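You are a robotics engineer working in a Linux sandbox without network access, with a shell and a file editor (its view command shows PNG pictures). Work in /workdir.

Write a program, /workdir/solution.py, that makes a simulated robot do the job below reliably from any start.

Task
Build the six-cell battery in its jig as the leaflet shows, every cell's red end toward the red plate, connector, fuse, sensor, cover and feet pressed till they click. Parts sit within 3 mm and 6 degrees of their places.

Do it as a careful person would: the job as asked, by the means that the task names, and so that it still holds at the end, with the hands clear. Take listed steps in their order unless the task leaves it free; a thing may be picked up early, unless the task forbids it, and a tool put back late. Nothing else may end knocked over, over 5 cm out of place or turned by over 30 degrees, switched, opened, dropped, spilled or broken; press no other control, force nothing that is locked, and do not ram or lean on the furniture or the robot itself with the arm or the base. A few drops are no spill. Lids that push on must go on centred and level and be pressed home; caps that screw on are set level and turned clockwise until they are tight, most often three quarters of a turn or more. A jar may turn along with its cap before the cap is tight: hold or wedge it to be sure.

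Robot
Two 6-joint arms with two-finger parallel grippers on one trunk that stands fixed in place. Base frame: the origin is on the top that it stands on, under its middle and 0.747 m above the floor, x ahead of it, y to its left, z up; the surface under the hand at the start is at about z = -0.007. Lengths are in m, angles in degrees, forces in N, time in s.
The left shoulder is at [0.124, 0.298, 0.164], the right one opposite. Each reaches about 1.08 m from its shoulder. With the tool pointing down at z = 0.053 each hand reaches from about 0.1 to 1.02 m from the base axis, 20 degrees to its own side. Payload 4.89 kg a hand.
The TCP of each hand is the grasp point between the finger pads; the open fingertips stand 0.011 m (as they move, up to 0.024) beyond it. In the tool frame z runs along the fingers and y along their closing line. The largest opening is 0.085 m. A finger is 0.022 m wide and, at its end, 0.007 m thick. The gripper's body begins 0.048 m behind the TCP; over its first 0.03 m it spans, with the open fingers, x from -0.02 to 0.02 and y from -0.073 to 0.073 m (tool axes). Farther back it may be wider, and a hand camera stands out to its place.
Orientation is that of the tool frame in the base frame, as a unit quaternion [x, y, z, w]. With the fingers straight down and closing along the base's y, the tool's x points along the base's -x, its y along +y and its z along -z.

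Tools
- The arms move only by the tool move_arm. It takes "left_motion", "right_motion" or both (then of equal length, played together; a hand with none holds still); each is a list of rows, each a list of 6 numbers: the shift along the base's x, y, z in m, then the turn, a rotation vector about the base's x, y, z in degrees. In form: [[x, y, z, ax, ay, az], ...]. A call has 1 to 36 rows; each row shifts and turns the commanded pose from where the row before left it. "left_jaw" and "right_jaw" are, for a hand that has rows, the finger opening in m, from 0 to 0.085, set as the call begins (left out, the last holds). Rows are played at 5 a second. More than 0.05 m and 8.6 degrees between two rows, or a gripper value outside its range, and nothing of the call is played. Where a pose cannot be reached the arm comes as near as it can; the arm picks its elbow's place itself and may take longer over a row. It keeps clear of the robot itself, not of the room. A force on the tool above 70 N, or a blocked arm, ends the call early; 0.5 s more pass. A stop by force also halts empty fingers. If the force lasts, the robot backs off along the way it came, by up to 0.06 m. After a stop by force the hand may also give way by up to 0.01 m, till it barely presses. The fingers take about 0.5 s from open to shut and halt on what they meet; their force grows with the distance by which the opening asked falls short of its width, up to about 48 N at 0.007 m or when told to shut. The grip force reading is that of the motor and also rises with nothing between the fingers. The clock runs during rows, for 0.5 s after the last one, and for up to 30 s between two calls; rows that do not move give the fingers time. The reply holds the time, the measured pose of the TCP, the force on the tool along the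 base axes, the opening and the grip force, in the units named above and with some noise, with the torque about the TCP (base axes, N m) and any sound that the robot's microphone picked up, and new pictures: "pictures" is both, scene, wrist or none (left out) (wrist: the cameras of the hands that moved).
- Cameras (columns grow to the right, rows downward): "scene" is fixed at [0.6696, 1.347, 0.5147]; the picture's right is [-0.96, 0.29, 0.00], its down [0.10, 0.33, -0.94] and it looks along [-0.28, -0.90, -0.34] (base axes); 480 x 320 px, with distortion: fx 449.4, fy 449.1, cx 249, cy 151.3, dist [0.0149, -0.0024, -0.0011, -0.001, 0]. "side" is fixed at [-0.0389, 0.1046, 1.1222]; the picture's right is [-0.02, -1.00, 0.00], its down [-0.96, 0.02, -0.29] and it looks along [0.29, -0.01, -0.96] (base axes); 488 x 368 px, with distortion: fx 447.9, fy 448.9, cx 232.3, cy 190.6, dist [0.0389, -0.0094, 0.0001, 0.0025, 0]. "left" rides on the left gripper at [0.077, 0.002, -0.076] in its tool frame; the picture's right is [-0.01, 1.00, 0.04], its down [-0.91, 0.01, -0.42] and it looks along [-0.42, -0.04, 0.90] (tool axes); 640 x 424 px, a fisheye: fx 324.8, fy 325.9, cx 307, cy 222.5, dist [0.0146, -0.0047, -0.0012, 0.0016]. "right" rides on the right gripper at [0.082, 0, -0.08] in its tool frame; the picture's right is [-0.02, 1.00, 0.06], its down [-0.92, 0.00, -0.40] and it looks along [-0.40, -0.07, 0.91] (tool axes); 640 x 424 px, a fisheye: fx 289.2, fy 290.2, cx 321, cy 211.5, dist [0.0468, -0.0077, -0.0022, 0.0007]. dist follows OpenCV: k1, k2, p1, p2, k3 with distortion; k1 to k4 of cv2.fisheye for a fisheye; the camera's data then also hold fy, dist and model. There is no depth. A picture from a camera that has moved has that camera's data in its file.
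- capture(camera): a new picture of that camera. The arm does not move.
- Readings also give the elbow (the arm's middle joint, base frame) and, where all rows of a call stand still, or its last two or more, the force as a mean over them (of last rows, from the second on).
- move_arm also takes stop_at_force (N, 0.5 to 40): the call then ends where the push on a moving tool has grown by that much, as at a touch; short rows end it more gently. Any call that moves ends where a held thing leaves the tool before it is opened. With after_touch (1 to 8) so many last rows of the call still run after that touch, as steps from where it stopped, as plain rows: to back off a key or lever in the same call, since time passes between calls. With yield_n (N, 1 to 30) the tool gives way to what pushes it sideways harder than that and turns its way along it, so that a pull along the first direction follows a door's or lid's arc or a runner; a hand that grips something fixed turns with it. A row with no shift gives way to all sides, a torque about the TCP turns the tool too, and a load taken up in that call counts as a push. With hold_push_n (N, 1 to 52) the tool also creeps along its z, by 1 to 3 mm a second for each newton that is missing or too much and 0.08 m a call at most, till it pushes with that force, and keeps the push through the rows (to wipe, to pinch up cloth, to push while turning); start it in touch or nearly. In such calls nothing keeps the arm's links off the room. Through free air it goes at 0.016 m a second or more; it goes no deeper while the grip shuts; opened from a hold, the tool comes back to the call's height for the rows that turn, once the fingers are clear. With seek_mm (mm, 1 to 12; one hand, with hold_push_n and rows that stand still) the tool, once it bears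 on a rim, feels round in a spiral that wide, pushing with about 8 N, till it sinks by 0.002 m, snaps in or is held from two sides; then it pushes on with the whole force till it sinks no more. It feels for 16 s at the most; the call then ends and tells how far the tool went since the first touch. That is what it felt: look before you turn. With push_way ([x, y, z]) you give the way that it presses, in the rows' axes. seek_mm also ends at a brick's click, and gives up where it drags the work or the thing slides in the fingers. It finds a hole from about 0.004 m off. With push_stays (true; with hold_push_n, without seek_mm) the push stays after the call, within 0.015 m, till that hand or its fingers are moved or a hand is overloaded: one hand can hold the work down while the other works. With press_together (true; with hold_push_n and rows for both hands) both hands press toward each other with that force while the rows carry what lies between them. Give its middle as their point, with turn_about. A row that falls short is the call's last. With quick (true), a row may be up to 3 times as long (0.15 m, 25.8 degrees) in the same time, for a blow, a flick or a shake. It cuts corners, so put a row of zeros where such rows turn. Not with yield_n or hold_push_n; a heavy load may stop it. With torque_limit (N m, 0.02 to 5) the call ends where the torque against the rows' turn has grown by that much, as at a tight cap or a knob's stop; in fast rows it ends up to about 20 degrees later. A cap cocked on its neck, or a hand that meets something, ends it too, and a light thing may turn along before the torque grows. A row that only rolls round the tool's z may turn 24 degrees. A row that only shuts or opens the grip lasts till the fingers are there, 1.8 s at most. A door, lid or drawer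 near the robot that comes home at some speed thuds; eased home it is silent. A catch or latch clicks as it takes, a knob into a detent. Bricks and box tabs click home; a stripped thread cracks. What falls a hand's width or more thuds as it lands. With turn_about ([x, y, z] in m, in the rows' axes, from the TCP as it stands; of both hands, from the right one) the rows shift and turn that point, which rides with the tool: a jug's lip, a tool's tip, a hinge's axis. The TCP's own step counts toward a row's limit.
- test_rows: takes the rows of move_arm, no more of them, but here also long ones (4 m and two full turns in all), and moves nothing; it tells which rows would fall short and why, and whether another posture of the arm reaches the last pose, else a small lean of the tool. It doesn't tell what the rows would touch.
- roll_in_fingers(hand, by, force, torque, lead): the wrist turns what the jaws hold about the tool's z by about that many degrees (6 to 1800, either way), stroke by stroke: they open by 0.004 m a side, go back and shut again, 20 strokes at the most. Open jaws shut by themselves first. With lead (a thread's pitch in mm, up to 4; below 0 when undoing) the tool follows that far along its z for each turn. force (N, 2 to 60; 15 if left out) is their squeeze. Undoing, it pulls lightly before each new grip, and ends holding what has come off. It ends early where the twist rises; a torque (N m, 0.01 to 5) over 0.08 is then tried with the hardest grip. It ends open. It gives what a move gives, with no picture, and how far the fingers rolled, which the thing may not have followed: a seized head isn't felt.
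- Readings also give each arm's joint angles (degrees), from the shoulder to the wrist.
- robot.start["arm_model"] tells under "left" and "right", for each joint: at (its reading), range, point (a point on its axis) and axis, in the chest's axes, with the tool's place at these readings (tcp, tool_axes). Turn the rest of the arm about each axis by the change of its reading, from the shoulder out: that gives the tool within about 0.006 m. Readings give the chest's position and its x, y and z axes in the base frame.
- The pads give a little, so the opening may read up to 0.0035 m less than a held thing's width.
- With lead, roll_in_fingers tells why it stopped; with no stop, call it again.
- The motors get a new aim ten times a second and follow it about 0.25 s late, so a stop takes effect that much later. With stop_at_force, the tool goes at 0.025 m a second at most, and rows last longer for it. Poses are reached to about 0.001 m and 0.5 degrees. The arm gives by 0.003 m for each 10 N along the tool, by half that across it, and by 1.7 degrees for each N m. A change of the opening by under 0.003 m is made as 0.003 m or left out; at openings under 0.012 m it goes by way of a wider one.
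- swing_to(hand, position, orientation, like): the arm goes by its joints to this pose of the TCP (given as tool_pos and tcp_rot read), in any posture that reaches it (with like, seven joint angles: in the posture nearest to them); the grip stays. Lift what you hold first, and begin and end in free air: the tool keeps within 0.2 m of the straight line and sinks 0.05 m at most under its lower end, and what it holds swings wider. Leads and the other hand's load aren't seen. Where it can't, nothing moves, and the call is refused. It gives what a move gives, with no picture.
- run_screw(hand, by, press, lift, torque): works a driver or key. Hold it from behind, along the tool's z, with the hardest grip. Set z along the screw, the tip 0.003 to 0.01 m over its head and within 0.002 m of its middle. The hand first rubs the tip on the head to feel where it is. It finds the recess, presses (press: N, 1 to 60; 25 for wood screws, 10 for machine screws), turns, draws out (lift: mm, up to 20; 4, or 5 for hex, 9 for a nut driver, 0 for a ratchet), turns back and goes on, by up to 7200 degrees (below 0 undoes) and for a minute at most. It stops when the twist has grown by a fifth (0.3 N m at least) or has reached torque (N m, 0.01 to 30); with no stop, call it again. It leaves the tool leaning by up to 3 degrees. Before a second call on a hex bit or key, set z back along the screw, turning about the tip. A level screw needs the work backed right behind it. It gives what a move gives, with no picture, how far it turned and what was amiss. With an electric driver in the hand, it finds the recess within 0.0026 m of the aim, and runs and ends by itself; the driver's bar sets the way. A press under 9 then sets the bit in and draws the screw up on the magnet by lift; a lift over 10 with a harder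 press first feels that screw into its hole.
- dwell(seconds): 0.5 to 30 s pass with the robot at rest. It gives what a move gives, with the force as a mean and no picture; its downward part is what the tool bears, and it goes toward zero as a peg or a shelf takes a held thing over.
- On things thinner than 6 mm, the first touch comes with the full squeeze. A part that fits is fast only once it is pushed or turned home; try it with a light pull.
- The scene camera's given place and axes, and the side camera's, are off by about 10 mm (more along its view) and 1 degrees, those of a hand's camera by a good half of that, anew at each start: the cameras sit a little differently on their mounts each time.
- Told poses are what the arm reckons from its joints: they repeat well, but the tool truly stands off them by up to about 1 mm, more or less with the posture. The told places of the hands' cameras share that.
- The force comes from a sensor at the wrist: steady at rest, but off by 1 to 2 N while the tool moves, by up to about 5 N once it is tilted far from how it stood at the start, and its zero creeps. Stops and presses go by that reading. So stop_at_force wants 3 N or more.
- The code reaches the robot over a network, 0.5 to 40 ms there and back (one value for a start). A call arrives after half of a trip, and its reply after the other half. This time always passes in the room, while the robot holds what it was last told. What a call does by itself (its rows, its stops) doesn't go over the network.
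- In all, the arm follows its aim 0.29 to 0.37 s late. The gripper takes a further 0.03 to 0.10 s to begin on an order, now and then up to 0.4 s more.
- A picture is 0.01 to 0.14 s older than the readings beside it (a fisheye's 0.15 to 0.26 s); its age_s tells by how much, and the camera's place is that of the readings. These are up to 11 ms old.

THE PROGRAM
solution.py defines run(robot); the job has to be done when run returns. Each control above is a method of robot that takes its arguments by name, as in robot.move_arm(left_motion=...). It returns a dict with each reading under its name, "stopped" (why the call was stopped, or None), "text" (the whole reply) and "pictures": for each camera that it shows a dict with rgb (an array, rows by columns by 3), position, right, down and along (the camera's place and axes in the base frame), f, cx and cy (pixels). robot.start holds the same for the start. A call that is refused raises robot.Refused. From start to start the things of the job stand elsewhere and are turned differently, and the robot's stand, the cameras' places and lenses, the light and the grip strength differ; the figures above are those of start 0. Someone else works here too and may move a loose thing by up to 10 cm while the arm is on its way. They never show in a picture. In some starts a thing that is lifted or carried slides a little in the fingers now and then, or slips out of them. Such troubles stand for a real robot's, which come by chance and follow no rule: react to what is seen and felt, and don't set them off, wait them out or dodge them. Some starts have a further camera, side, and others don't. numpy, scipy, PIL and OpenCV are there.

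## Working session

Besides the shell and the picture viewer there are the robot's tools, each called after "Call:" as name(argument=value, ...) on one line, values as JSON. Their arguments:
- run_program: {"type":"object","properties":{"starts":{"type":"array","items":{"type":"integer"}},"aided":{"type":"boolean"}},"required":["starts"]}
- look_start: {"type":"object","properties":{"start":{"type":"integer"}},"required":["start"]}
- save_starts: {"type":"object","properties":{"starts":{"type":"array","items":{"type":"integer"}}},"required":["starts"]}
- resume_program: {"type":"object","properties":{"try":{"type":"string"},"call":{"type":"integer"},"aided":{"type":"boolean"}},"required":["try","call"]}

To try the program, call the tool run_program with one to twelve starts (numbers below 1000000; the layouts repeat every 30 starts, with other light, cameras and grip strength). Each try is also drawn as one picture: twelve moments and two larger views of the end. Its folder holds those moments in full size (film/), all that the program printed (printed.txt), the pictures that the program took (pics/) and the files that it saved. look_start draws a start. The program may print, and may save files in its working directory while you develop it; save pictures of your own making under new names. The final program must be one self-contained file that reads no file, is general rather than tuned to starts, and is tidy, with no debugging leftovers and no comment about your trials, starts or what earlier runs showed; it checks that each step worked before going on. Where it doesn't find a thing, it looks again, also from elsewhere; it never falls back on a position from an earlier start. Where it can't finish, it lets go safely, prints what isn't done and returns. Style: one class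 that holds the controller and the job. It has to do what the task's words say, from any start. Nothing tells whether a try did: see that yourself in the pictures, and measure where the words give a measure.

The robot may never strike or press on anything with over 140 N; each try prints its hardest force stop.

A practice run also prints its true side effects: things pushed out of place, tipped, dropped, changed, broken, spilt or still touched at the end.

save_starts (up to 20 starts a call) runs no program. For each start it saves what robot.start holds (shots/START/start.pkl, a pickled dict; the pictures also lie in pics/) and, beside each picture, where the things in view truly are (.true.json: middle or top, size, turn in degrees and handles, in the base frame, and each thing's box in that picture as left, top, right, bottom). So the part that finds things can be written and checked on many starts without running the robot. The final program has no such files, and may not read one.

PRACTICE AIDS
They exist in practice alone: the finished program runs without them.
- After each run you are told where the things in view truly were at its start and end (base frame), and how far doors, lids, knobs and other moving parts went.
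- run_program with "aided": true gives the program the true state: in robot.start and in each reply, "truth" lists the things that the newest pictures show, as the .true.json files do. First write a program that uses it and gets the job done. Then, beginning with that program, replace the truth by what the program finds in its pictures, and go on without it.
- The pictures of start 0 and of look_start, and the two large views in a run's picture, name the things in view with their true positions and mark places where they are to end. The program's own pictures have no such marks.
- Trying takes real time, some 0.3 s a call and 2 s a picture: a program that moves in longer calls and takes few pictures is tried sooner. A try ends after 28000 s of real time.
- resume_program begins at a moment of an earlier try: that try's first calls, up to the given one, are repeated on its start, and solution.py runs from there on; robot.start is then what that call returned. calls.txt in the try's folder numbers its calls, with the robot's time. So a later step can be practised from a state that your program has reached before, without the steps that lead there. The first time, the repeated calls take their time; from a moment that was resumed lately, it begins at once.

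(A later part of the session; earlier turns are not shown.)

```bash
cd /workdir && cat src/d_vis.py src/f_bench.py
```

```text
# ---------------------------------------------------------------- cameras and model fitting

def project(view, points, camera=None):
    """Fisheye pixels of points in the base frame."""
    camera = view.camera if camera is None else camera
    local = (points - camera[:3, 3]) @ camera[:3, :3]
    radius = np.sqrt(local[..., 0] ** 2 + local[..., 1] ** 2) + 1e-12
    angle = np.minimum(np.arctan2(radius, local[..., 2]), 1.6)
    square, k = angle * angle, view.distortion
    bent = angle * (1 + square * (k[0] + square * (k[1] + square * (k[2] + square * k[3]))))
    return local[..., :2] * (bent / radius)[..., None] * view.focal + view.centre


def sight_lines(view, pixels):
    """Unit rays through pixels, in the camera's axes."""
    plain = (pixels - view.centre) / view.focal
    bent = np.linalg.norm(plain, axis=-1) + 1e-12
    angle, k = bent, view.distortion
    for _ in range(8):
        square = angle * angle
        angle = bent / (1 + square * (k[0] + square * (k[1] + square * (k[2] + square * k[3]))))
    return np.concatenate([plain * (np.sin(angle) / bent)[..., None], np.cos(angle)[..., None]], -1)


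def sample(image, pixels, mode=cv2.INTER_LINEAR):
    """The image's values at pixels of any shape; zero outside it."""
    flat = pixels.reshape(-1, 2)
    grid = np.zeros((len(flat) // 1024 + 1, 1024, 2), np.float32)
    grid.reshape(-1, 2)[:len(flat)] = flat
    values = cv2.remap(image, grid, None, mode).reshape((-1,) + image.shape[2:])
    return values[:len(flat)].reshape(pixels.shape[:-1] + image.shape[2:])


def altered(record, **changes):
    return Record(**{**vars(record), **changes})


def blank_out(view, corners, margin=2):
    """Marks the pixels behind a convex body as hidden."""
    starts, ends = (corners[each] for each in np.triu_indices(len(corners), 1))
    points = corners if len(corners) > 24 else np.linspace(starts, ends, 9).reshape(-1, 3)
    points = points[unit(points - view.camera[:3, 3]) @ view.camera[:3, 2] > 0.15]
    if len(points) > 2:
        hull = cv2.convexHull(project(view, points).round().astype(np.int32))
        cv2.fillConvexPoly(view.clear, hull, 0)
        cv2.polylines(view.clear, [hull], True, 0, 2 * margin + 1)


def frame_view(view, mount):
    """Sets a view's camera pose and marks the pixels that are lit and not taken up by the robot."""
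    view.camera = view.told @ mount
    circle = np.linalg.norm(project(view, turn(EY, 63) @ EZ, pose()) - view.centre)
    view.lit = cv2.circle(np.zeros(view.image.shape[:2], np.uint8), tuple(map(int, view.centre)), int(circle), 1, -1)
    view.lit = np.pad(view.lit[4:-4, 4:-4], 4)
    view.clear = view.lit.copy()
    for _, corners in gripper_solids(view.opening):
        blank_out(view, placed(view.tool, corners * MM))
    points, radii = robot_balls(view.hand, view.tool, view.other)
    ranges = np.linalg.norm(points - view.camera[:3, 3], axis=1)
    ahead = (points - view.camera[:3, 3]) @ view.camera[:3, 2] > 0.1 * ranges
    for pixel, share in zip(project(view, points[ahead]), (radii / ranges)[ahead]):
        cv2.circle(view.clear, tuple(map(int, pixel)), int(1.05 * view.focal[0] * np.arcsin(min(share, 0.7))), 0, -1)
    return view


def visible_edges(model, eye):
    """Which edge pieces face an eye that is given in the model's frame."""
    first, second = dot(eye - model.middles, model.firsts) > 0, dot(eye - model.middles, model.seconds) > 0
    return np.where(model.smooth, first != second, first | second)


def hidden_by(model, eye, points):
    """Which points the model hides from an eye, all in the model's frame."""
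    rays = eye - points
    starts = points + 0.15 * MM * unit(rays)
    hidden = np.zeros(len(points), bool)
    for planes in model.planes:
        height, rate = starts @ planes[:, :3].T + planes[:, 3] + 1e-6, rays @ planes[:, :3].T + 1e-15
        enter = np.where(rate < 0, -height / rate, 0).max(1)
        leave = np.where(rate > 0, -height / rate, 1).min(1)
        hidden |= enter < leave
    return hidden


def edges_in_sight(view, camera, model, frame, blockers=()):
    """Middles and spans, in the model's frame, of the edge pieces that a view shows."""
    eye = placed(np.linalg.inv(frame), camera[:3, 3])
    keep = visible_edges(model, eye)
    middles, spans = model.middles[keep], model.spans[keep]
    keep = np.abs(dot(unit(spans), unit(eye - middles))) < 0.95
    if len(model.planes) > 1:
        keep &= ~hidden_by(model, eye, middles)
    for other, other_frame in blockers:
        back = inverse(other_frame)
        keep &= ~hidden_by(other, placed(back, camera[:3, 3]), placed(back @ frame, middles))
    keep &= sample(view.clear, project(view, placed(frame, middles), camera)) > 0
    return middles[keep], spans[keep]


def measure_edges(view, camera, middles, spans, window):
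    """Finds the picture's edge near each piece: its plane of sight, strength and offset in pixels."""
    centre = project(view, middles, camera)
    run = project(view, middles + spans / 2, camera) - project(view, middles - spans / 2, camera)
    across = unit(run[:, ::-1] * [-1, 1])
    offsets = np.arange(-window - 2, window + 2.1, 0.5)
    pixels = (centre[:, None, None] + np.linspace(-0.4, 0.4, 5)[:, None, None] * run[:, None, None]
              + offsets[:, None] * across[:, None, None])
    profile = sample(view.image, pixels, cv2.INTER_CUBIC).mean(1)
    slope = 2 * np.linalg.norm(ndimage.gaussian_filter1d(profile, 1.0, axis=1, order=1), axis=2)
    before, here, after = slope[:, :-2], slope[:, 1:-1], slope[:, 2:]
    peaks = (here > before) & (here >= after) & (np.abs(offsets[1:-1]) <= window)
    merit = peaks * np.sqrt(np.maximum(here - 1.0, 0)) * np.exp(-0.8 * (offsets[1:-1] / window) ** 2)
    best = np.arange(len(merit)), merit.argmax(1)
    offset = offsets[1:-1][best[1]] + 0.25 * (before - after)[best] / np.minimum((before - 2 * here + after)[best], -1e-6)
    strength = np.where(merit[best] > 0, np.clip((here[best] - 1.5) / 4.0, 0, 1), 0)
    offset = np.where(strength > 0, offset, 0)
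    found = centre + offset[:, None] * across
    return unit(np.cross(sight_lines(view, found - unit(run)), sight_lines(view, found + unit(run)))), strength, offset


def fit_edges(scene, spread, windows, start=None):
    """Fits parameters so that models lie on the pictures' edges.

    scene(parameters) lists (view, camera pose, model, model pose, things in front), and
    spread says how far each parameter is expected to lie from zero.  Returns the
    parameters and, for each entry, the share of its edges that the picture bears out.
    """
    spread = np.asarray(spread, float)
    values = np.zeros(len(spread)) if start is None else np.array(start, float)

    def observe(window):
        found = []
        for view, camera, model, frame, blockers in scene(values):
            middles, spans = edges_in_sight(view, camera, model, frame, blockers)
            found.append((middles,) + measure_edges(view, camera, placed(frame, middles), spans @ frame[:3, :3].T, window))
        return found

    def misses(trial, found):
        return np.concatenate([dot(unit(placed(inverse(camera) @ frame, middles)), planes) * view.focal[0]
                               for (view, camera, _, frame, _), (middles, planes, _, _) in zip(scene(trial), found)])

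    for window in windows:
        found = observe(window)
        miss, strength = misses(values, found), np.concatenate([each[2] for each in found])
        slopes = np.array([(misses(values + step, found) - miss) / 0.01 for step in 0.01 * np.eye(len(values))]).T
        step = np.zeros(len(values))
        for softness in (1.0, 0.5, 0.25, 0.2):
            weight = strength / (1 + ((miss + slopes @ step) / (softness * window)) ** 2)
            normal = slopes.T @ (slopes * weight[:, None]) + np.diag(spread ** -2)
            step = -np.linalg.solve(normal, slopes.T @ (weight * miss) + values / spread ** 2)
        values = values + step
    support = [np.sum(strength * np.exp(-offset ** 2)) / (len(strength) + 1) for _, _, strength, offset in observe(2.5)]
    return values, np.array(support)


# ---------------------------------------------------------------- telling parts from the bench

TABLE, TRAY, JIG, PLINTH = 1, 2, 3, 4
GROUND_SPREAD = {TABLE: (0.05, 0.2, 0.13), TRAY: (0.025, 0.13, 0.05), JIG: (0.07, 0.18, 0.1), PLINTH: (0.05, 0.2, 0.15)}


def greenness(image):
    return (image[..., 1] - image[..., 0]) / (image[..., 1] + image[..., 0] + 5)


def likeness(name, shades, light=1.0):
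    """How well hue, saturation and brightness agree with a named colour, from 0 to 1."""
    hue, latitude, dullest, richest, darkest, brightest = COLOURS[name]
    hues, saturations, values = shades[..., 0], shades[..., 1], shades[..., 2] / light
    misfit = (np.maximum(np.abs(wrapped(hues - hue)) - latitude, 0) / 7) ** 2
    misfit += ((saturations - np.clip(saturations, dullest, richest)) / (0.05 + 0.12 * dullest)) ** 2
    misfit += (np.log(values / np.clip(values, darkest, brightest)) / 0.28) ** 2
    return np.exp(-misfit / 2)


def usual_colour(image, region):
    """The smooth colour of a region, continued beyond it."""
    small = cv2.resize(np.dstack([image * region[..., None], region.astype(np.float32)]), None,
                       fx=0.25, fy=0.25, interpolation=cv2.INTER_AREA)
    filled = small + 0.01 * cv2.GaussianBlur(small, (0, 0), 5) + 1e-6 * np.r_[np.median(image[region][::7], 0), 1]
    smooth = cv2.medianBlur((filled[..., :3] / filled[..., 3:] + 0.49).astype(np.uint8), 27)
    return cv2.resize(smooth.astype(np.float32), region.shape[::-1])


def weigh_pixels(view, balance, paint, busy):
    """Works out each pixel's colour, how unlike the bare bench it is, and the run of the edges."""
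    image = cv2.GaussianBlur(view.image, (0, 0), 0.8)
    view.shades = cv2.cvtColor(image * balance + 4, cv2.COLOR_RGB2HSV)
    bleached = (image.max(-1) > 220) & (view.shades[..., 1] < 0.17) | (image.min(-1) > 220)
    view.shades[bleached, :2] = COLOURS["cream"][0], 0.11
    green, value, plain = greenness(image * balance), view.shades[..., 2], (view.clear > 0) & ~busy
    view.bench = paint > 0
    table = value[plain & (paint == TABLE)]
    value /= 2.2 * np.median(table) if len(table) > 500 else np.percentile(value, 90)
    view.odd = np.zeros_like(value)
    white = np.percentile(np.r_[value[plain & (paint == TRAY)], 1], 80)
    for ground, typical in ((TABLE, green > 0.04), (TRAY, (value > 0.68 * white) & (view.shades[..., 1] < 0.2)),
                            (JIG, green < -0.04), (PLINTH, (value < 0.6) & (view.shades[..., 1] < 0.25))):
        here = paint == ground
        region = here & plain & typical
        if region.sum() > 30:
            change = np.log((image[here] + 6) / (usual_colour(image, region)[here] + 6))
            tint, darker, lighter = GROUND_SPREAD[ground]
            light = change.mean(1)
            misfit = (change.std(1) / tint) ** 2 + (light / np.where(light < 0, darker, lighter)) ** 2
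            view.odd[here] = np.clip((misfit - 1.5) / 5, 0, 1)
    vivid = np.max([likeness(name, view.shades[busy]) for name in ("blue", "yellow")], 0) ** 4
    view.odd[busy] *= np.where(paint[busy] == TRAY, np.clip(-20 * green[busy] - 0.5, vivid, 1), vivid)
    view.sure = np.where(busy, view.odd, 1)
    across, down = (cv2.Sobel(image, -1, *order) / (8 * np.sqrt(image + 20)) for order in ((1, 0), (0, 1)))
    energy = dot(across, across) + dot(down, down)
    view.grain = np.dstack([dot(across, across) - dot(down, down), 2 * dot(across, down)])
    view.grain /= (cv2.dilate(energy, np.ones((3, 3))) + 0.06)[..., None]


def pose_scores(model, frames, views):
    """For a stack of poses: the evidence for the model there, and its share of the most there could be."""
    evidence, most, weights = np.zeros(len(frames)), 1e-9, 1e-9
    some = np.random.default_rng(0).permutation(len(model.middles))[:200]
    lengths = np.linalg.norm(model.spans[some], axis=1) / MM * len(model.middles) / len(some)
    for view in views:
        eyes = ((view.camera[:3, 3] - frames[:, :3, 3])[:, None] @ frames[:, :3, :3])[:, 0]
        slants = unit(eyes) @ model.normals.T
        owner, index = np.nonzero(slants > 0.05)
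        pixels = project(view, placed(frames, model.points)[owner, index])
        tones = (model.tones + 2 * (frames[:, 2, :3] @ model.normals.T > 0.7))[owner, index]
        faces = owner, model.patch * slants[owner, index], sample(view.clear, pixels), np.choose(tones, sample(view.marks, pixels).T)
        first, second = (eyes @ normals[some].T > dot(normals, model.middles)[some] for normals in (model.firsts, model.seconds))
        owner, index = np.nonzero(np.where(model.smooth[some], first != second, first | second))
        pixels, ahead = (project(view, placed(frames, points[some])[owner, index])
                         for points in (model.middles, model.middles + 0.1 * model.spans))
        (u, v), grain = unit(ahead - pixels).T, sample(view.grain, pixels)
        edges = (owner, lengths[index] * np.where((first != second)[owner, index], 3, 1.2), grain[:, 2],
                 (grain[:, 0] * (v * v - u * u) - 2 * grain[:, 1] * u * v - 0.25) / 0.75)
        weight = 1 / np.median(dot(eyes, eyes))
        weights += weight
        for owner, area, seen, agreement in (faces, edges):
            evidence += weight * np.bincount(owner, area * seen * agreement, len(frames))
            most += weight * np.bincount(owner, area * (0.3 + 0.7 * seen), len(frames))
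    return evidence / weights, evidence / most


def marked(view, model, spot, others):
    """A cut-out of a view round a spot, scored for the model's two colours, with other parts left out."""
    view = altered(view, clear=view.clear.copy())
    for other, frame in others:
        blank_out(view, placed(frame, other.corners if len(other.bodies) < 3 else CORNERS * other.half), 0)
    pixels = project(view, spot + CORNERS * (model.half.max() * np.array([1.2, 1.2, 0]) + 0.025))
    (x0, y0), (x1, y1) = np.clip([pixels.min(0), pixels.max(0)], [[0], [2]], np.array(view.clear.shape[::-1]) - [[2], [0]]).astype(int)
    image, shades, odd, sure, clear, grain = (each[y0:y1, x0:x1] for each in (
        view.image, view.shades, view.odd, view.sure, view.clear, view.grain))
    tones = [likeness(name, shades, light) * np.maximum(0.7 + 1.1 * odd, 1.3 * (name == "paper")) - 0.7 - 0.1 * sure
             for light in (SIDE_LIGHT, 1.0) for name in model.colours]
    return altered(view, image=image, clear=clear, centre=view.centre - (x0, y0), marks=np.float32(np.dstack(tones)),
                   grain=np.float32(np.dstack([grain, clear * (0.2 + 0.8 * sure)])))


def lettering(sign, frame, view):
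    """How strongly a patch on a part is patterned in a view; nothing where it can't be seen."""
    points, normal = placed(frame, sign[0]), frame[:3, :3] @ sign[1]
    pixels = project(view, points)
    if unit(view.camera[:3, 3] - points[0]) @ normal < 0.25 or sample(view.clear, pixels).min() == 0:
        return 0.0
    return np.log(sample(view.image, pixels) + 25).std(0).mean()

    # ------------------------------------------------------------ the bench

    def learn_camera(self, views):
        """Notes one camera's place on its hand, its rays, and its colour cast as the fingers show it."""
        hand, (rows, columns) = views[0].hand, views[0].clear.shape
        lenses = np.array([inverse(view.tool) @ view.told for view in views])
        self.lens[hand] = pose(lenses[:, :3, 3].mean(0), Rotation.from_matrix(lenses[:, :3, :3]).mean().as_matrix())
        self.rays[hand] = sight_lines(views[0], np.dstack(np.meshgrid(range(columns), range(rows)))).astype(np.float32)
        knuckle = lattice(10, (48, 62), (-45, -32), 1.5) * MM
        greys = [np.median(sample(cv2.blur(view.image, (3, 3)), project(view, placed(view.tool, knuckle * [1, side, 1]))), 0)
                 for view in views for side in (1, -1)]
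        self.balance[hand] = np.float32(np.median([(grey[1] + 1) / (grey + 1) for grey in greys], 0) * [1, 1, 0.96])

    def top_view(self, views, feature, height):
        """The mean of a per-pixel feature over the bench, with one cell to two millimetres."""
        spots = MAP_CORNER + 2 * MM * np.dstack(np.meshgrid(range(MAP_SHAPE[1] // 2), range(MAP_SHAPE[0] // 2)))
        spots = np.dstack([spots, np.full(spots.shape[:2], height)])
        total, weights = np.zeros((2,) + spots.shape[:2], np.float32)
        for view in views:
            x, y = np.maximum((view.camera[:2, 3] - MAP_CORNER - 0.4) / (2 * MM), 0).astype(int)
            near = np.s_[y:y + 400, x:x + 400]
            pixels = project(view, spots[near])
            weight = unit(spots[near] - view.camera[:3, 3])[..., 2] ** 8 * sample(view.clear, pixels)
            total[near] += weight * sample(np.float32(feature(view)), pixels)
            weights[near] += weight
        return total / (weights + 1e-3), spots

    @staticmethod
    def find_slab(chart, spots, allowed, half, headings):
        """The pose of the rectangle that stands out most from its surroundings in a top view."""
        reach = np.arange(-int(half[0] * 0.7), int(half[0] * 0.7) + 1)
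        offsets = 2.0 * np.dstack(np.meshgrid(reach, reach))
        found = []
        for way in headings:
            spans = np.abs(offsets @ turn(EZ, way)[:2, :2])
            template = np.float32(2.0 * (spans < half).all(-1) - (spans < half + 18).all(-1))
            match = np.where(allowed, cv2.filter2D(chart, -1, template), -np.inf)
            found.append((match.max(), pose(spots.reshape(-1, 3)[match.argmax()], turn(EZ, way))))
        return max(found, key=lambda each: each[0])[1]

    def green_only(self, view):
        """The view with nothing in it but the outline of the green table top."""
        green = np.clip(greenness(cv2.blur(view.image, (3, 3)) * self.balance[view.hand]), 0.01, 0.09)
        return altered(view, image=cv2.merge([2000 * green] * 3))

    def spot_jig(self, views):
        def ruddy(view):
            red, green, blue = cv2.split(view.image * self.balance[view.hand])
            return 2.0 * ((red > 1.13 * green) & (red > 1.2 * blue)) - 1

        chart, spots = self.top_view(views, ruddy, 0.005)
        allowed = (np.abs(spots[..., 0] - 0.33) < 0.2) & (np.abs(spots[..., 1]) < 0.45)
        return self.find_slab(chart, spots, allowed, JIG_HALF, range(-126, -53, 3))

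    def calibrate(self, views, guess):
        """Finds both camera mounts, the kit's scale, and where each arm reckons the jig to be."""
        jig, pads = jig_model(), pad_model()
        slab = build_model([("orange", block(*JIG_HALF, (-9, 0)))], piece=7)
        slab.smooth[:] = True
        hands = {hand: [view for view in views if view.hand == hand] for hand in SIDE}
        fingers = [altered(own[0], image=np.mean([view.image for view in own], 0), clear=own[0].lit, told=self.lens[hand])
                   for hand, own in hands.items()]
        near = [view for view in views if np.linalg.norm((view.told - guess)[:2, 3]) < 0.3
                and len(edges_in_sight(view, view.camera, jig, guess)[0]) > 80]

        def unpack(values):
            steps = dict(zip(SIDE, values[:24].reshape(2, 12)))
            return ({hand: nudged(pose(), step[:6]) for hand, step in steps.items()},
                    {hand: nudged(guess, step[6:]) for hand, step in steps.items()}, 1 + values[24] / 100)

        def scene(shown, model, close_ups):
            def entries(values):
                mounts, frames, scale = unpack(values)
                return ([(view, view.told @ mounts[view.hand], model, scaled(frames[view.hand], scale), ()) for view in shown]
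                        + [(view, view.told @ mounts[view.hand], pads, pose(), ()) for view in close_ups])
            return entries

        spread = [7, 7, 7, 1, 1, 1, 10, 10, 10, 0.2, 0.2, 3] * 2 + [8]
        values, _ = fit_edges(scene([self.green_only(view) for view in near], slab, []), spread, (28, 20, 12, 6))
        values, _ = fit_edges(scene(near, jig, []), spread, (4, 3), values)
        values, support = fit_edges(scene(near, jig, fingers * 10), spread, (5, 4, 3, 2, 2), values)
        if min(np.median(support[:len(near)]), *support[-2:]) < 0.35:
            return False
        self.mount, frames, self.scale = unpack(values)
        middle = np.mean(list(frames.values()), 0)
        self.jig = pose(middle[:3, 3], turn(EZ, heading(middle[:3, 0])))
        self.level = self.jig[2, 3] - JIG_HEIGHT
        for hand in SIDE:
            self.offset[hand] = (self.jig - frames[hand])[:3, 3]
            self.aim[hand] = shifted(self.aim[hand], self.offset[hand])
            for view in hands[hand]:
                view.told, view.tool = shifted(np.array([view.told, view.tool]), self.offset[hand])
                frame_view(view, self.mount[hand])
        return True

    def map_bench(self, views):
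        """Finds the table, the trays and the leaflet round the jig, and maps their heights and colours."""
        bench = shifted(self.jig, -JIG_HEIGHT * EZ)
        outlines = [self.green_only(view) for view in views]
        chart, spots = self.top_view(outlines, lambda view: 1 - 2.0 * (view.image[..., 0] > 100), self.level)
        local = placed(inverse(bench), spots)

        def fitted(model, guess, shown, spread, windows):
            def frame(values):
                return scaled(nudged(guess, np.r_[values[:2], 0, 0, 0, values[2]]), 1 + values[3] / 100)
            shown = [view for view in shown if np.linalg.norm((view.camera - guess)[:2, 3]) < 0.38]
            return frame(fit_edges(lambda values: [(view, view.camera, model, frame(values), ()) for view in shown], spread, windows)[0])

        behind = (np.abs(local[..., 0]) < 0.25) & (np.abs(local[..., 1] - 0.29) < 0.08)
        stand = self.find_slab(chart, spots, behind, np.array([204, 85]), heading(bench[:3, 0]) + np.arange(-12, 13, 3))
        leaflet = leaflet_model()
        stand = fitted(leaflet, stand @ pose(-0.085 * EY), outlines, (10, 10, 2, 4), (16, 10, 5, 3))
        fixtures = [(JIG, jig_model(), scaled(shifted(bench, JIG_HEIGHT * EZ), self.scale)), (0, leaflet, scaled(stand, 1.02))]
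        for hand, size in (("left", 1.0), ("right", self.scale)):
            tray, guess = tray_model(hand), scaled(bench @ pose((-0.315 * SIDE[hand], 0.035, TRAY_HEIGHT)), size)
            fixtures.append((TRAY, tray, fitted(tray, guess, views, (3, 3, 0.1, 0.1), (6, 4, 2))))
        table = build_model([("green", block(640, (-380, 425), (-30, 0)))], piece=100)
        plinth = build_model([("black", block(103, 94, (-12, 0)))], piece=100)
        self.ground = np.full(MAP_SHAPE, self.level, np.float32)
        self.paint, self.fussy = np.zeros((2,) + MAP_SHAPE, np.uint8)
        self.surface = self.ground - MM
        for paint, model, frame in [(TABLE, table, bench)] + fixtures + [(PLINTH, plinth, pose(BASE[hand] * [1, 1, 0])) for hand in SIDE]:
            before = self.surface.copy()
            stamp(self.surface, model, frame if paint != PLINTH else shifted(frame, max(0, self.level + MM / 4) * EZ))
            self.paint[self.surface > before] = paint
            if paint != PLINTH:
                stamp(self.ground, model, frame)
        for centre, radius in ((BASE["left"], 86), (BASE["right"], 86), (np.zeros(3), 60)):
            cv2.circle(self.paint, ((centre[:2] - MAP_CORNER) / MM).round().astype(int), radius, 0, -1)
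        details = [placed(fixtures[0][2], outline(*JIG_LABEL, 0) * MM), placed(bench, outline((595, 630), (370, 405), 0) * MM)]
        details += [placed(frame, (outline((-5, 5), (-5, 5), 0) + corner * (model.half / MM - 7.3)) * MM)
                    for paint, model, frame in fixtures if paint for corner in CORNERS[1::2]]
        for rim in details:
            cv2.fillConvexPoly(self.fussy, ((rim[:, :2] - MAP_CORNER) / MM).round().astype(np.int32), 1)
        upright = pose(stand[:3, 3], unit(stand[:3, :3]))
        self.boxes = [(upright @ pose(axes=turn(EX, 60.7)) @ pose((0, 0.15, -0.04)), np.array([0.22, 0.16, 0.045])),
                      (bench @ pose((0, 0.94, 0)), np.array([2, 0.5, 2]))]
        self.kinds, self.jig_shape = part_kinds(self.scale), jig_model(self.scale)

    def read(self, view):
        """Prepares a view for finding parts, by tracing its rays down to the bare bench."""
        rays, eye = self.rays[view.hand] @ np.float32(view.camera[:3, :3].T), view.camera[:3, 3]
        slope = rays[..., :2] / np.minimum(rays[..., 2:], -0.2)

        def met(chart, height):
            return cv2.remap(chart, np.float32((eye[:2] - MAP_CORNER) / MM) + slope * np.float32((height - eye[2]) / MM), None, cv2.INTER_NEAREST)

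        heights = np.full(view.clear.shape, self.level, np.float32)
        for height in self.level + MM * np.r_[1.5:15:2, 20:280:12]:
            if height < eye[2]:
                heights[met(self.surface, height) > height] = height
        paint = met(self.paint, heights[..., None])
        steps = cv2.morphologyEx(heights + paint, cv2.MORPH_GRADIENT, np.ones((2, 2))) > MM
        weigh_pixels(view, self.balance[view.hand], paint, widened(met(self.fussy, heights[..., None]) | steps, 2) > 0)
        return view

    def get_bearings(self):
        """Surveys the bench, calibrates on the jig, and maps the bench and the parts on it."""
        views = []
        for attempt in range(3):
            views += self.survey(9 * attempt)
            for hand in SIDE:
                self.learn_camera([view for view in views if view.hand == hand])
            guess = self.spot_jig(views)
            self.boxes = [(guess @ pose((0, 0.39, 0)), np.array([0.32, 0.2, 0.31])), (guess @ pose((0, 0.94, 0)), np.array([2, 0.5, 2]))]
            for hand in (self.hand, OTHER[self.hand]):
                for side, slant, distance in ((180, 24, 0.2), (180, 3, 0.17), (90, 14, 0.19), (-90, 14, 0.19), (-30, 28, 0.2)):
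                    with contextlib.suppress(RuntimeError):
                        views.append(self.look(guess[:3, 3], SIDE[hand] * side + 25 * attempt, slant, distance, [hand]))
            if self.calibrate(views, guess):
                self.map_bench(views)
                self.take_stock([self.read(view) for view in views])
                return
        raise RuntimeError("the jig wasn't found")
```

```bash
cd /workdir && cat src/g_find.py src/h_plan.py src/i_job.py
```

```text
    # ------------------------------------------------------------ finding parts

    def settled(self, model, frames):
        """The poses, raised or lowered till the model touches the bare bench."""
        points = placed(frames, np.vstack([model.corners, model.points]))
        return shifted(frames, (under(self.ground, points) - points[..., 2]).max(-1)[..., None] * EZ)

    def cut_outs(self, kind, spot, views, skip=None):
        """Up to three near views of a spot from different sides, marked for a kind of part."""
        points = np.vstack([spot + CORNERS * kind.model.half.max() * [0.6, 0.6, 0], [spot] * 4])
        rays = np.array([view.camera[:3, 3] - spot for view in views])
        worth = np.array([sample(view.clear, project(view, points)).mean() ** 3 for view in views]) * rays[:, 2] / dot(rays, rays) ** 1.5
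        others = [(part.kind.model, part.frame) for part in self.parts
                  if part is not skip and np.linalg.norm(part.frame[:3, 3] - spot) < 0.3]
        chosen = []
        while len(chosen) < 3 and worth.max() > 0:
            chosen.append(marked(views[worth.argmax()], kind.model, spot, others))
            worth *= np.minimum(np.linalg.norm(unit(rays) - unit(rays[worth.argmax()]), axis=1), 0.7)
        return chosen

    def search(self, kind, spot, views):
        """The likeliest resting pose of a part near a spot, with its evidence and share."""
        model, size = kind.model, kind.model.half.max()

        def frames(values, rest):
            axes = turn(values[:, 2:3] * EZ) @ turn(values[:, 3:] @ [EX, EY]) @ rest
            return self.settled(model, pose(spot + values[:, :2] @ [EX, EY], axes))

        found = []
        for rest in kind.rests:
            half, stride = np.abs(rest) @ model.half, 0.002 + size / 12
            values = self.chance.uniform(-1, 1, (int(100 + 6000 * size), 5)) * np.r_[0.8 * half[:2], 180, 0, 0]
            values[:, :2] = (turn(values[:, 2:3] * EZ)[:, :2, :2] @ values[:, :2, None])[..., 0]
            noise = np.r_[stride, stride, 75 * stride / size, np.minimum(0.14 / half[1::-1], 5)]
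            for step in np.geomspace(1, 0.0004 / stride, int(6 + 110 * size)):
                trials = frames(values, rest)
                merit, share = pose_scores(model, trials, views)
                if step < 0.7 and share.max() < 0:
                    break
                merit -= np.abs(merit).max() * 0.015 * trials[:, 2, 3] / MM
                best = values[np.argsort(-merit)[:int(4 + 12 * step)]]
                change = self.chance.normal(0, step * noise, (80, 5)) * (self.chance.random((80, 5)) < 0.7)
                change[::5, 2] += 180
                values = np.vstack([best, self.chance.choice(best, 80) + change])
            leaning, level = frames(values[0] * np.array([[1, 1, 1, 1, 1], [1, 1, 1, 0, 0]]), rest)
            flat = np.ptp(under(self.ground, placed(level, 0.6 * model.points))) < MM
            for flip in pose(axes=np.array([flip for flip in kind.flips if (rest @ flip)[2, 2] > -0.7])):
                found.append((self.refine(model, leaning @ flip, views)[0], 0.8 if flat else 1))
                if flat:
                    found.append((self.refine(model, self.settled(model, level @ flip), views, SLIDING)[0], 1))
        poses, priors = map(np.array, zip(*found))
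        evidence, share = pose_scores(model, poses, views)
        best = np.argmax(evidence * priors)
        return Record(kind=kind, frame=poses[best], evidence=evidence[best], share=share[best], seat=None)

    @staticmethod
    def refine(model, frame, views, spread=(3, 3, 0.7, 2, 2, 5), windows=(4, 3, 2), blockers=()):
        """The pose with the model's edges drawn onto those of the views, and how well they agree."""
        step, support = fit_edges(lambda values: [(view, view.camera, model, nudged(frame, values), blockers) for view in views],
                                  spread, windows)
        return nudged(frame, step), support.mean()

    def sightings(self, kind, views, count, skip=None):
        """Searches the spots where the views show a kind's colour; the likeliest come first."""
        def hint(view):
            like = np.maximum(likeness(kind.colour, view.shades), likeness(kind.colour, view.shades, SIDE_LIGHT))
            return like * np.maximum(view.odd, 0.7 * dot(view.grain, view.grain) * view.sure * view.bench)

        chart, spots = self.top_view(views, hint, self.level + 0.01)
        taken = np.full(MAP_SHAPE, -1, np.float32)
        for part in self.parts:
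            if part is not skip:
                stamp(taken, part.kind.model, part.frame)
        chart[widened(taken[::2, ::2], 4) > -1] = 0
        size = kind.model.half.max()
        chart = cv2.GaussianBlur(chart, (0, 0), min(size / (5 * MM), 5))
        peaks = np.flatnonzero((chart == widened(chart, int(6 + 150 * size))) & (chart > 0.06 * chart.max() + 0.005))
        peaks = peaks[np.argsort(-chart.flat[peaks])[:count]]
        return [self.search(kind, spot, self.cut_outs(kind, spot, views, skip)) for spot in spots.reshape(-1, 3)[peaks]]

    def missing(self, name):
        return len(self.kinds[name].seats) - sum(part.kind.name == name for part in self.parts)

    def take_stock(self, views, faintest=0.12):
        """Adds the missing parts that the views show; where kinds compete for a spot the better fit wins."""
        for names, least in ((("cover", "shell"), 0.2), (("cell",), 0.25), (("plus plate", "fuse", "sensor"), 0.3),
                             (self.kinds, 0.33), (self.kinds, faintest)):
            found = [part for name in names if self.missing(name)
                     for part in self.sightings(self.kinds[name], views, self.missing(name) + int(2 / least)) if part.share > 0.12]
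            rivals = []
            for part in sorted(found, key=lambda part: -part.evidence):
                group = next((group for group in rivals if overlap(part, group[0])), None)
                if group:
                    group.append(part)
                else:
                    rivals.append([part])
            wanted = [name for name in names for _ in range(self.missing(name))]
            picks = [[next((part for part in group if part.kind.name == name), None) for group in rivals] for name in wanted]
            merits = np.array([[part.share * part.evidence / group[0].evidence if part else 0
                                for part, group in zip(row, rivals)] for row in picks], ndmin=2)
            self.parts += [picks[row][column] for row, column in zip(*linear_sum_assignment(-merits)) if merits[row, column] > least]

    def find_again(self, part, spot):
        """Forgets where a part was, and looks for it round a spot."""
        self.parts = [other for other in self.parts if other is not part]
        first = self.look(spot, None, 12, 0.29)
        second = self.look(spot, heading(spot - first.camera[:3, 3]) + 70, 22, 0.29)
        self.take_stock([self.read(first), self.read(second)], 0.25)

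    def fetch(self, name):
        """The nearest loose part of a kind; the bench is searched anew if none is known."""
        for shift in (0, 11, None):
            loose = [part for part in self.parts if part.kind.name == name and part.seat is None]
            if loose:
                return min(loose, key=lambda part: np.linalg.norm(part.frame[:3, 3] - BASE[self.hand]))
            if shift is not None:
                self.take_stock([self.read(view) for view in self.survey(shift)])
        raise RuntimeError(f"no {name} was found")

    def examine(self, part):
        """Pins a loose part down, and which way round it lies, from close views on both its long sides."""
        kind, spot = part.kind, part.frame[:3, 3]
        side = heading(part.frame[:3, 0]) + 90
        side += 180 * (abs(wrapped(side - heading(self.aim[self.hand][:3, 0]))) > 90)
        views = [self.read(self.look(spot, side + way, 38 if kind.sign else 28, 0.145 + 0.4 * kind.model.half[0])) for way in (0, 180)]
        views = self.cut_outs(kind, spot, views, part)
        found = self.search(kind, spot, views)
        if found.share < 0.12:
            self.find_again(part, spot)
            raise RuntimeError(f"the {kind.name} wasn't where it had been seen")
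        part.frame = found.frame
        if kind.sign:
            flips = [found.frame @ pose(axes=flip) for flip in kind.flips]
            marks = [max(lettering(kind.sign, flip @ pose(axes=twin), view) for twin in kind.twins for view in views) for flip in flips]
            part.frame = self.refine(kind.model, flips[np.argmax(marks)], views, SLIDING)[0]

    def confirm(self, part, view):
        """Corrects a part's pose from the hand that is about to take it."""
        kind, spot = part.kind, part.frame[:3, 3]
        views = self.cut_outs(kind, spot, [view], part)
        frame, support = self.refine(kind.model, part.frame, views, SLIDING, (6, 4, 3, 2))
        if not views or support < 0.25 or pose_scores(kind.model, frame[None], views)[1][0] < 0.08:
            self.find_again(part, spot)
            raise RuntimeError(f"the {kind.name} has moved")
        part.frame = frame

    # ------------------------------------------------------------ planning

    def relief(self, skip=None):
        """The heights of the bench and of all parts but one."""
        relief = self.ground.copy()
        for part in self.parts:
            if part is not skip:
                stamp(relief, part.kind.model, part.frame)
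        return relief

    def fitted(self, name):
        return [part for part in self.parts if part.kind.name == name and part.seat is not None]

    def seat_pose(self, kind):
        """The next free seat for a kind of part, and its pose."""
        seat = min(set(range(len(kind.seats))) - {part.seat for part in self.fitted(kind.name)})
        shell = self.fitted("shell")
        return seat, (shell[0].frame if shell else shifted(self.jig, kind.model.half[2] * EZ)) @ kind.seats[seat]

    def free_spots(self, part, relief):
        """Some places on the bare table, with room round them, that both arms reach with ease."""
        space = cv2.distanceTransform(np.uint8((relief < self.level + MM) & (self.paint == TABLE)), cv2.DIST_L2, 3) * MM
        spots = placed(self.jig, lattice((-0.45, 0.45), (-0.26, 0.3), -JIG_HEIGHT, 0.01))
        reaches = np.array([np.linalg.norm((spots - BASE[hand])[:, :2], axis=1) for hand in SIDE])
        spare = under(space, spots) - part.kind.model.half[0]
        merit = (np.minimum(spare, 0.05) - 0.4 * np.abs(reaches - reaches.clip(0.36, 0.7)).sum(0)
                 - 0.6 * np.maximum(0.2 - np.linalg.norm(spots[:, :2], axis=1), 0) - (spare < 0.008))
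        chosen = []
        while len(chosen) < 5:
            chosen.append(spots[merit.argmax()])
            merit[np.linalg.norm(spots - chosen[-1], axis=1) < 0.07] -= 0.5
        return chosen

    def picks(self, kind, frame, reliefs):
        """The ways to take a part at a pose, as (hand, indices of grasps, their merits, opening)."""
        grasps = kind.grasps
        tools = frame @ grasps.frames
        for width, slack in itertools.product(np.unique(grasps.widths), (0.012, 0.006)):
            opening = min(width + slack, WIDEST)
            index = np.flatnonzero((grasps.widths == width) & (tools[:, 2, 2] < -0.44) & (np.abs(tools[:, 2, 1]) < 0.5))
            near, wide = (headroom(relief, tools[index], gripper_points(width, opening)) for relief in reliefs)
            merits = (grasps.merits[index] - 1.2 * tools[index, 2, 2] + 60 * np.minimum(near, 0.0025)
                      + 60 * np.clip(wide, -0.004, 0) + 40 * slack)
            index, merits = index[near > 0.6 * MM], merits[near > 0.6 * MM]
            if len(index):
                keys = np.c_[grasps.groups[index], (tools[index, :3, 3] / 0.005).round()]
                _, some, spread = np.unique(keys, return_index=True, return_inverse=True, axis=0)
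                for hand in SIDE:
                    ease = self.ease(hand, tools[index[some]], opening)[spread.ravel()]
                    yield hand, index[ease > -1], (merits + ease)[ease > -1], opening

    def ease(self, hand, tools, opening):
        """How much low tool poses suit an arm; -1 where it can't get there and away again."""
        room = np.minimum(self.best_room(hand, tools, opening=opening, low=True), self.best_room(hand, self.hovering(tools, 0.015), opening=opening))
        reach = np.linalg.norm(tools[:, :3, 3] - BASE[hand], axis=1)
        return np.where(room > 0.002, 25 * np.minimum(room, 0.01) - 0.3 * reach - np.maximum(reach - 0.8, 0) + 0.03 * (hand == self.hand), -1)

    def transfers(self, part, picks, goals, relief, seat):
        """The ways to bring a part to any of some goals, best first."""
        kind, found = part.kind, []
        longest_drop = 0.3 * MM if seat is None else 0.012 if kind.name == "cell" else 0.003
        twins = pose(axes=np.array(kind.twins if seat is not None or len(kind.twins) < 3 else [np.eye(3)]))
        for hand, index, merits, opening in picks:
            if not len(index):
                continue
            width, options = kind.grasps.widths[index[0]], []
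            points = gripper_points(width, width + RELEASE)
            for rank, (goal, twin) in enumerate(itertools.product(goals, twins)):
                tools = goal @ twin @ kind.grasps.frames[index]
                able = np.flatnonzero(tools[:, 2, 2] < (-0.9 if seat is not None and kind.model.half[0] < 0.1 else -0.68))
                drops = np.maximum(MM - headroom(relief, tools[able], points), 0)
                total = merits[able] - 70 * drops - (1 if seat is None else 6) * (1 + tools[able, 2, 2]) - 0.3 * rank / len(goals) / len(twins)
                order = np.argsort(-total)
                order = order[drops[order] < longest_drop]
                for best in order[np.unique(kind.grasps.groups[index[able[order]]], return_index=True)[1]]:
                    options.append(Record(part=part, hand=hand, grasp=kind.grasps.frames[index[able[best]]], width=width, opening=opening,
                                          goal=goal @ twin, twin=twin, seat=seat, merit=total[best]))
            options = sorted(options, key=lambda option: -option.merit)[:400]
            if options:
                ease = self.ease(hand, np.array([option.goal @ option.grasp for option in options]), width + RELEASE)
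                found += [altered(option, merit=option.merit + each) for option, each in zip(options, ease) if each > -1]
        return sorted(found, key=lambda option: -option.merit)

    def plan(self, part, frame, stages=(0, 1, 2)):
        """The next move for a part: to its seat (0), else upright (1) or lying (2) onto a free spot; or None."""
        kind, relief = part.kind, self.relief(part)
        reliefs = widened(relief, 2), widened(relief, 5)
        picks = list(self.picks(kind, frame, reliefs))
        for stage in stages:
            if stage == 0:
                seat, goal = self.seat_pose(kind)
                options = self.transfers(part, picks, [goal], widened(relief, 1), seat)
            else:
                rest = kind.rests[min(stage, len(kind.rests)) - 1]
                goals = [pose(spot, turn(EZ, way) @ rest) for spot in self.free_spots(part, relief) for way in range(0, 360, 30)]
                options = self.transfers(part, picks, self.settled(kind.model, np.array(goals)), reliefs[1], None)
            for option in options[:60:6]:
                if stage < 2 or self.plan(part, option.goal, (1,)):
                    return option
        return None

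    # ------------------------------------------------------------ handling

    def pick(self, plan):
        """Takes a part as planned and lifts it."""
        part, hand = plan.part, plan.hand
        hover = self.hovering(part.frame @ plan.grasp, 0.015)
        wide = self.best_room(hand, hover[None])[0] > 0
        self.confirm(part, self.read(self.picture(hover, hand, WIDEST if wide else plan.opening)))
        relief, grip = widened(self.relief(part), 1), part.frame @ plan.grasp
        spare, spare_open = (headroom(relief, grip, gripper_points(opening)) for opening in (plan.width, plan.opening))
        self.move(hand, [shifted(grip, 0.022 * EZ)], plan.opening, rest=2)
        feel = spare_open + 0.002 if min(spare, spare_open) < 0.0018 else 0
        touch = self.lower(grip, 0.003, feel)
        if touch is not None:
            if touch > 0.003:
                raise RuntimeError(f"a finger landed on something beside the {part.kind.name}")
            part.frame = shifted(part.frame, np.clip(touch + spare_open, -0.002, 0.002) * EZ)
            grip = shifted(grip, (touch + tip_reach(plan.width) - tip_reach(plan.opening) + np.clip(spare, 0.0006, 0.0018)) * EZ)
        if feel or touch is not None:
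            self.move(hand, [grip])
        self.move(hand, jaw=plan.width - SQUEEZE, rest=3)
        if not plan.width - 0.004 < self.opening(hand) < plan.width + 0.0025:
            raise RuntimeError(f"the fingers didn't close on the {part.kind.name}")
        planned = inverse(plan.grasp)
        self.load = altered(plan, held=shifted(planned, (inverse(self.tool(hand)) @ part.frame - planned)[:3, 3] * [1, 0, 1]))
        self.move(hand, [self.hovering(self.aim[hand], 0.015)])

    def sight_load(self, view):
        """Measures how the part sits in the fingers."""
        model, held = self.load.part.kind.model, self.load.held
        spread = (3, 0.15, 0.25, 0.3, 3, 0.3)
        fits = [fit_edges(lambda values: [(view, view.camera, model, view.tool @ nudged(held, values), ())], spread, (4, 3, 2, 1.5), start)
                for start in np.outer((0, -2, 2), np.eye(6)[0])]
        step, support = max(fits, key=lambda fit: fit[1][0] - 0.01 * abs(fit[0][0]))
        self.load.held = nudged(held, step)
        return support[0]

    def sight_jig(self, view):
        """Measures the shell's place in the jig; returns the correction for where this arm reckons the jig to be."""
        host = (self.fitted("cover") + self.fitted("shell"))[:1]
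        fronts = [(part.kind.model, part.frame) for part in self.parts if part.seat is not None]
        if self.load:
            fronts.append((self.load.part.kind.model, view.tool @ self.load.held))

        def unpack(values):
            return [nudged(self.jig, step) @ inverse(self.jig) for step in (values[:6], np.r_[values[6:8], 0, 0, 0, values[8]])]

        def scene(values):
            error, slide = unpack(values)
            return [(view, view.camera, self.jig_shape, error @ self.jig, fronts)] + [
                (view, view.camera, part.kind.model, error @ slide @ part.frame, [each for each in fronts if each[1] is not part.frame]) for part in host]

        values, _ = fit_edges(scene, (1, 1, 0.5, 0.15, 0.15, 0.3, 0.3, 0.3, 0.15), (5, 3, 2, 1.5))
        error, slide = unpack(values)
        for part in self.parts:
            if part.seat is not None:
                part.frame = slide @ part.frame
        return error

    def release(self):
        self.move(self.hand, jaw=self.load.width + RELEASE, rest=2)
        self.load = None

    def set_down(self):
        """Puts the held part on the free spot of its plan."""
        load = self.load
        self.sight_load(self.picture(self.hovering(load.goal @ inverse(load.held), 0.015)))
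        place = load.goal @ inverse(load.held)
        self.lower(place, 0.004, 0.002)
        load.part.frame = load.goal
        self.release()
        self.move(self.hand, [self.hovering(self.aim[self.hand])], load.opening)

    def insert(self):
        """Puts the held part into its seat."""
        load, hand = self.load, self.hand
        part, kind = load.part, load.part.kind
        relief = widened(self.relief(part), 1)
        entry = -headroom(widened(relief, 4), load.goal, np.vstack([kind.model.corners, kind.model.middles]))
        self.go(hand, self.hovering(load.goal @ inverse(load.held), 0.015))
        for attempt in range(5):
            self.move(hand, [shifted(load.goal @ inverse(load.held), (entry + 0.004) * EZ)])
            view = self.picture()
            self.sight_load(view)
            error = self.sight_jig(view)
            load.goal = error @ self.seat_pose(kind)[1] @ load.twin
            place = load.goal @ inverse(load.held)
            drop = max(MM - headroom(relief, inverse(error) @ place, gripper_points(load.width, load.width + RELEASE)), 0)
            self.move(hand, [shifted(place, (entry + 0.002) * EZ)])
            touch = self.lower(shifted(place, drop * EZ), entry + MM - drop)
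            if touch is None or touch + drop < 0.003:
                break
        else:
            raise RuntimeError(f"the {kind.name} didn't go into its seat")
        part.seat, part.frame = self.seat_pose(kind)
        self.release()
        self.rise(0.03)
        self.press(part, load.goal @ inverse(load.twin))

    def press(self, part, frame):
        """Presses a part home with the shut fingers."""
        hand, kind = self.hand, part.kind
        top = pose(frame[:3, 3] + (kind.model.half[2] + tip_reach(0)) * EZ, turn(EZ, heading(self.aim[hand][:3, 1]) - 90) @ DOWN)
        self.move(hand, [shifted(top, 0.016 * EZ)], 0, rest=2)
        self.lower(top, 0.006, 0.003)
        for force in (10, 25, 40, 52) if kind.clicks else (10, 25):
            self.move(hand, rest=3, hold_push_n=force)
        self.aim[hand] = self.tool(hand)
        self.move(hand, [self.hovering(top, 0.015)])
        self.move(hand, jaw=WIDEST, rest=1)
        self.picture()

    def recover(self):
        """Lets go of whatever is held, close over what is under it, and draws the hand up."""
        hand = self.hand
        if self.load:
            self.load.part.frame = self.tool(hand) @ self.load.held
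            self.load = None
        self.move(hand, jaw=self.opening(hand) + 0.008, rest=1)
        self.move(hand, [self.hovering(self.aim[hand])])

    # ------------------------------------------------------------ the job

    def advance(self, part, stages=(0, 1, 2)):
        """Makes one move with a loose part."""
        if part.kind.name != "cell":
            self.examine(part)
        plan = self.plan(part, part.frame, stages)
        if not plan:
            raise RuntimeError(f"there is no way to take the {part.kind.name}")
        self.pick(plan)
        if plan.seat is None:
            self.set_down()
        else:
            self.insert()

    def in_the_way(self):
        """The loose parts that lie where the shell goes, or the fingers beside it."""
        half = self.kinds["shell"].model.half + (0.008, 0.018, 0.03)
        return [part for part in self.parts if part.seat is None and part.kind.name != "shell"
                and box_gap(placed(part.frame, part.kind.model.points), self.jig, half).min() < 0]

    def fit(self, name):
        """Fits all parts of a kind."""
        failures = 0
        while len(self.fitted(name)) < len(self.kinds[name].seats):
            try:
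                if self.in_the_way() and name in ("shell", "cover"):
                    self.advance(self.in_the_way()[0], (1, 2))
                else:
                    self.advance(self.fetch(name))
            except RuntimeError as trouble:
                print(f"{name}: {trouble}")
                self.recover()
                failures += 1
                if failures > 3:
                    raise

    def build(self):
        self.get_bearings()
        for step in STEPS:
            for name in step:
                self.fit(name)


def run(robot):
    BatteryBuilder(robot).build()
```

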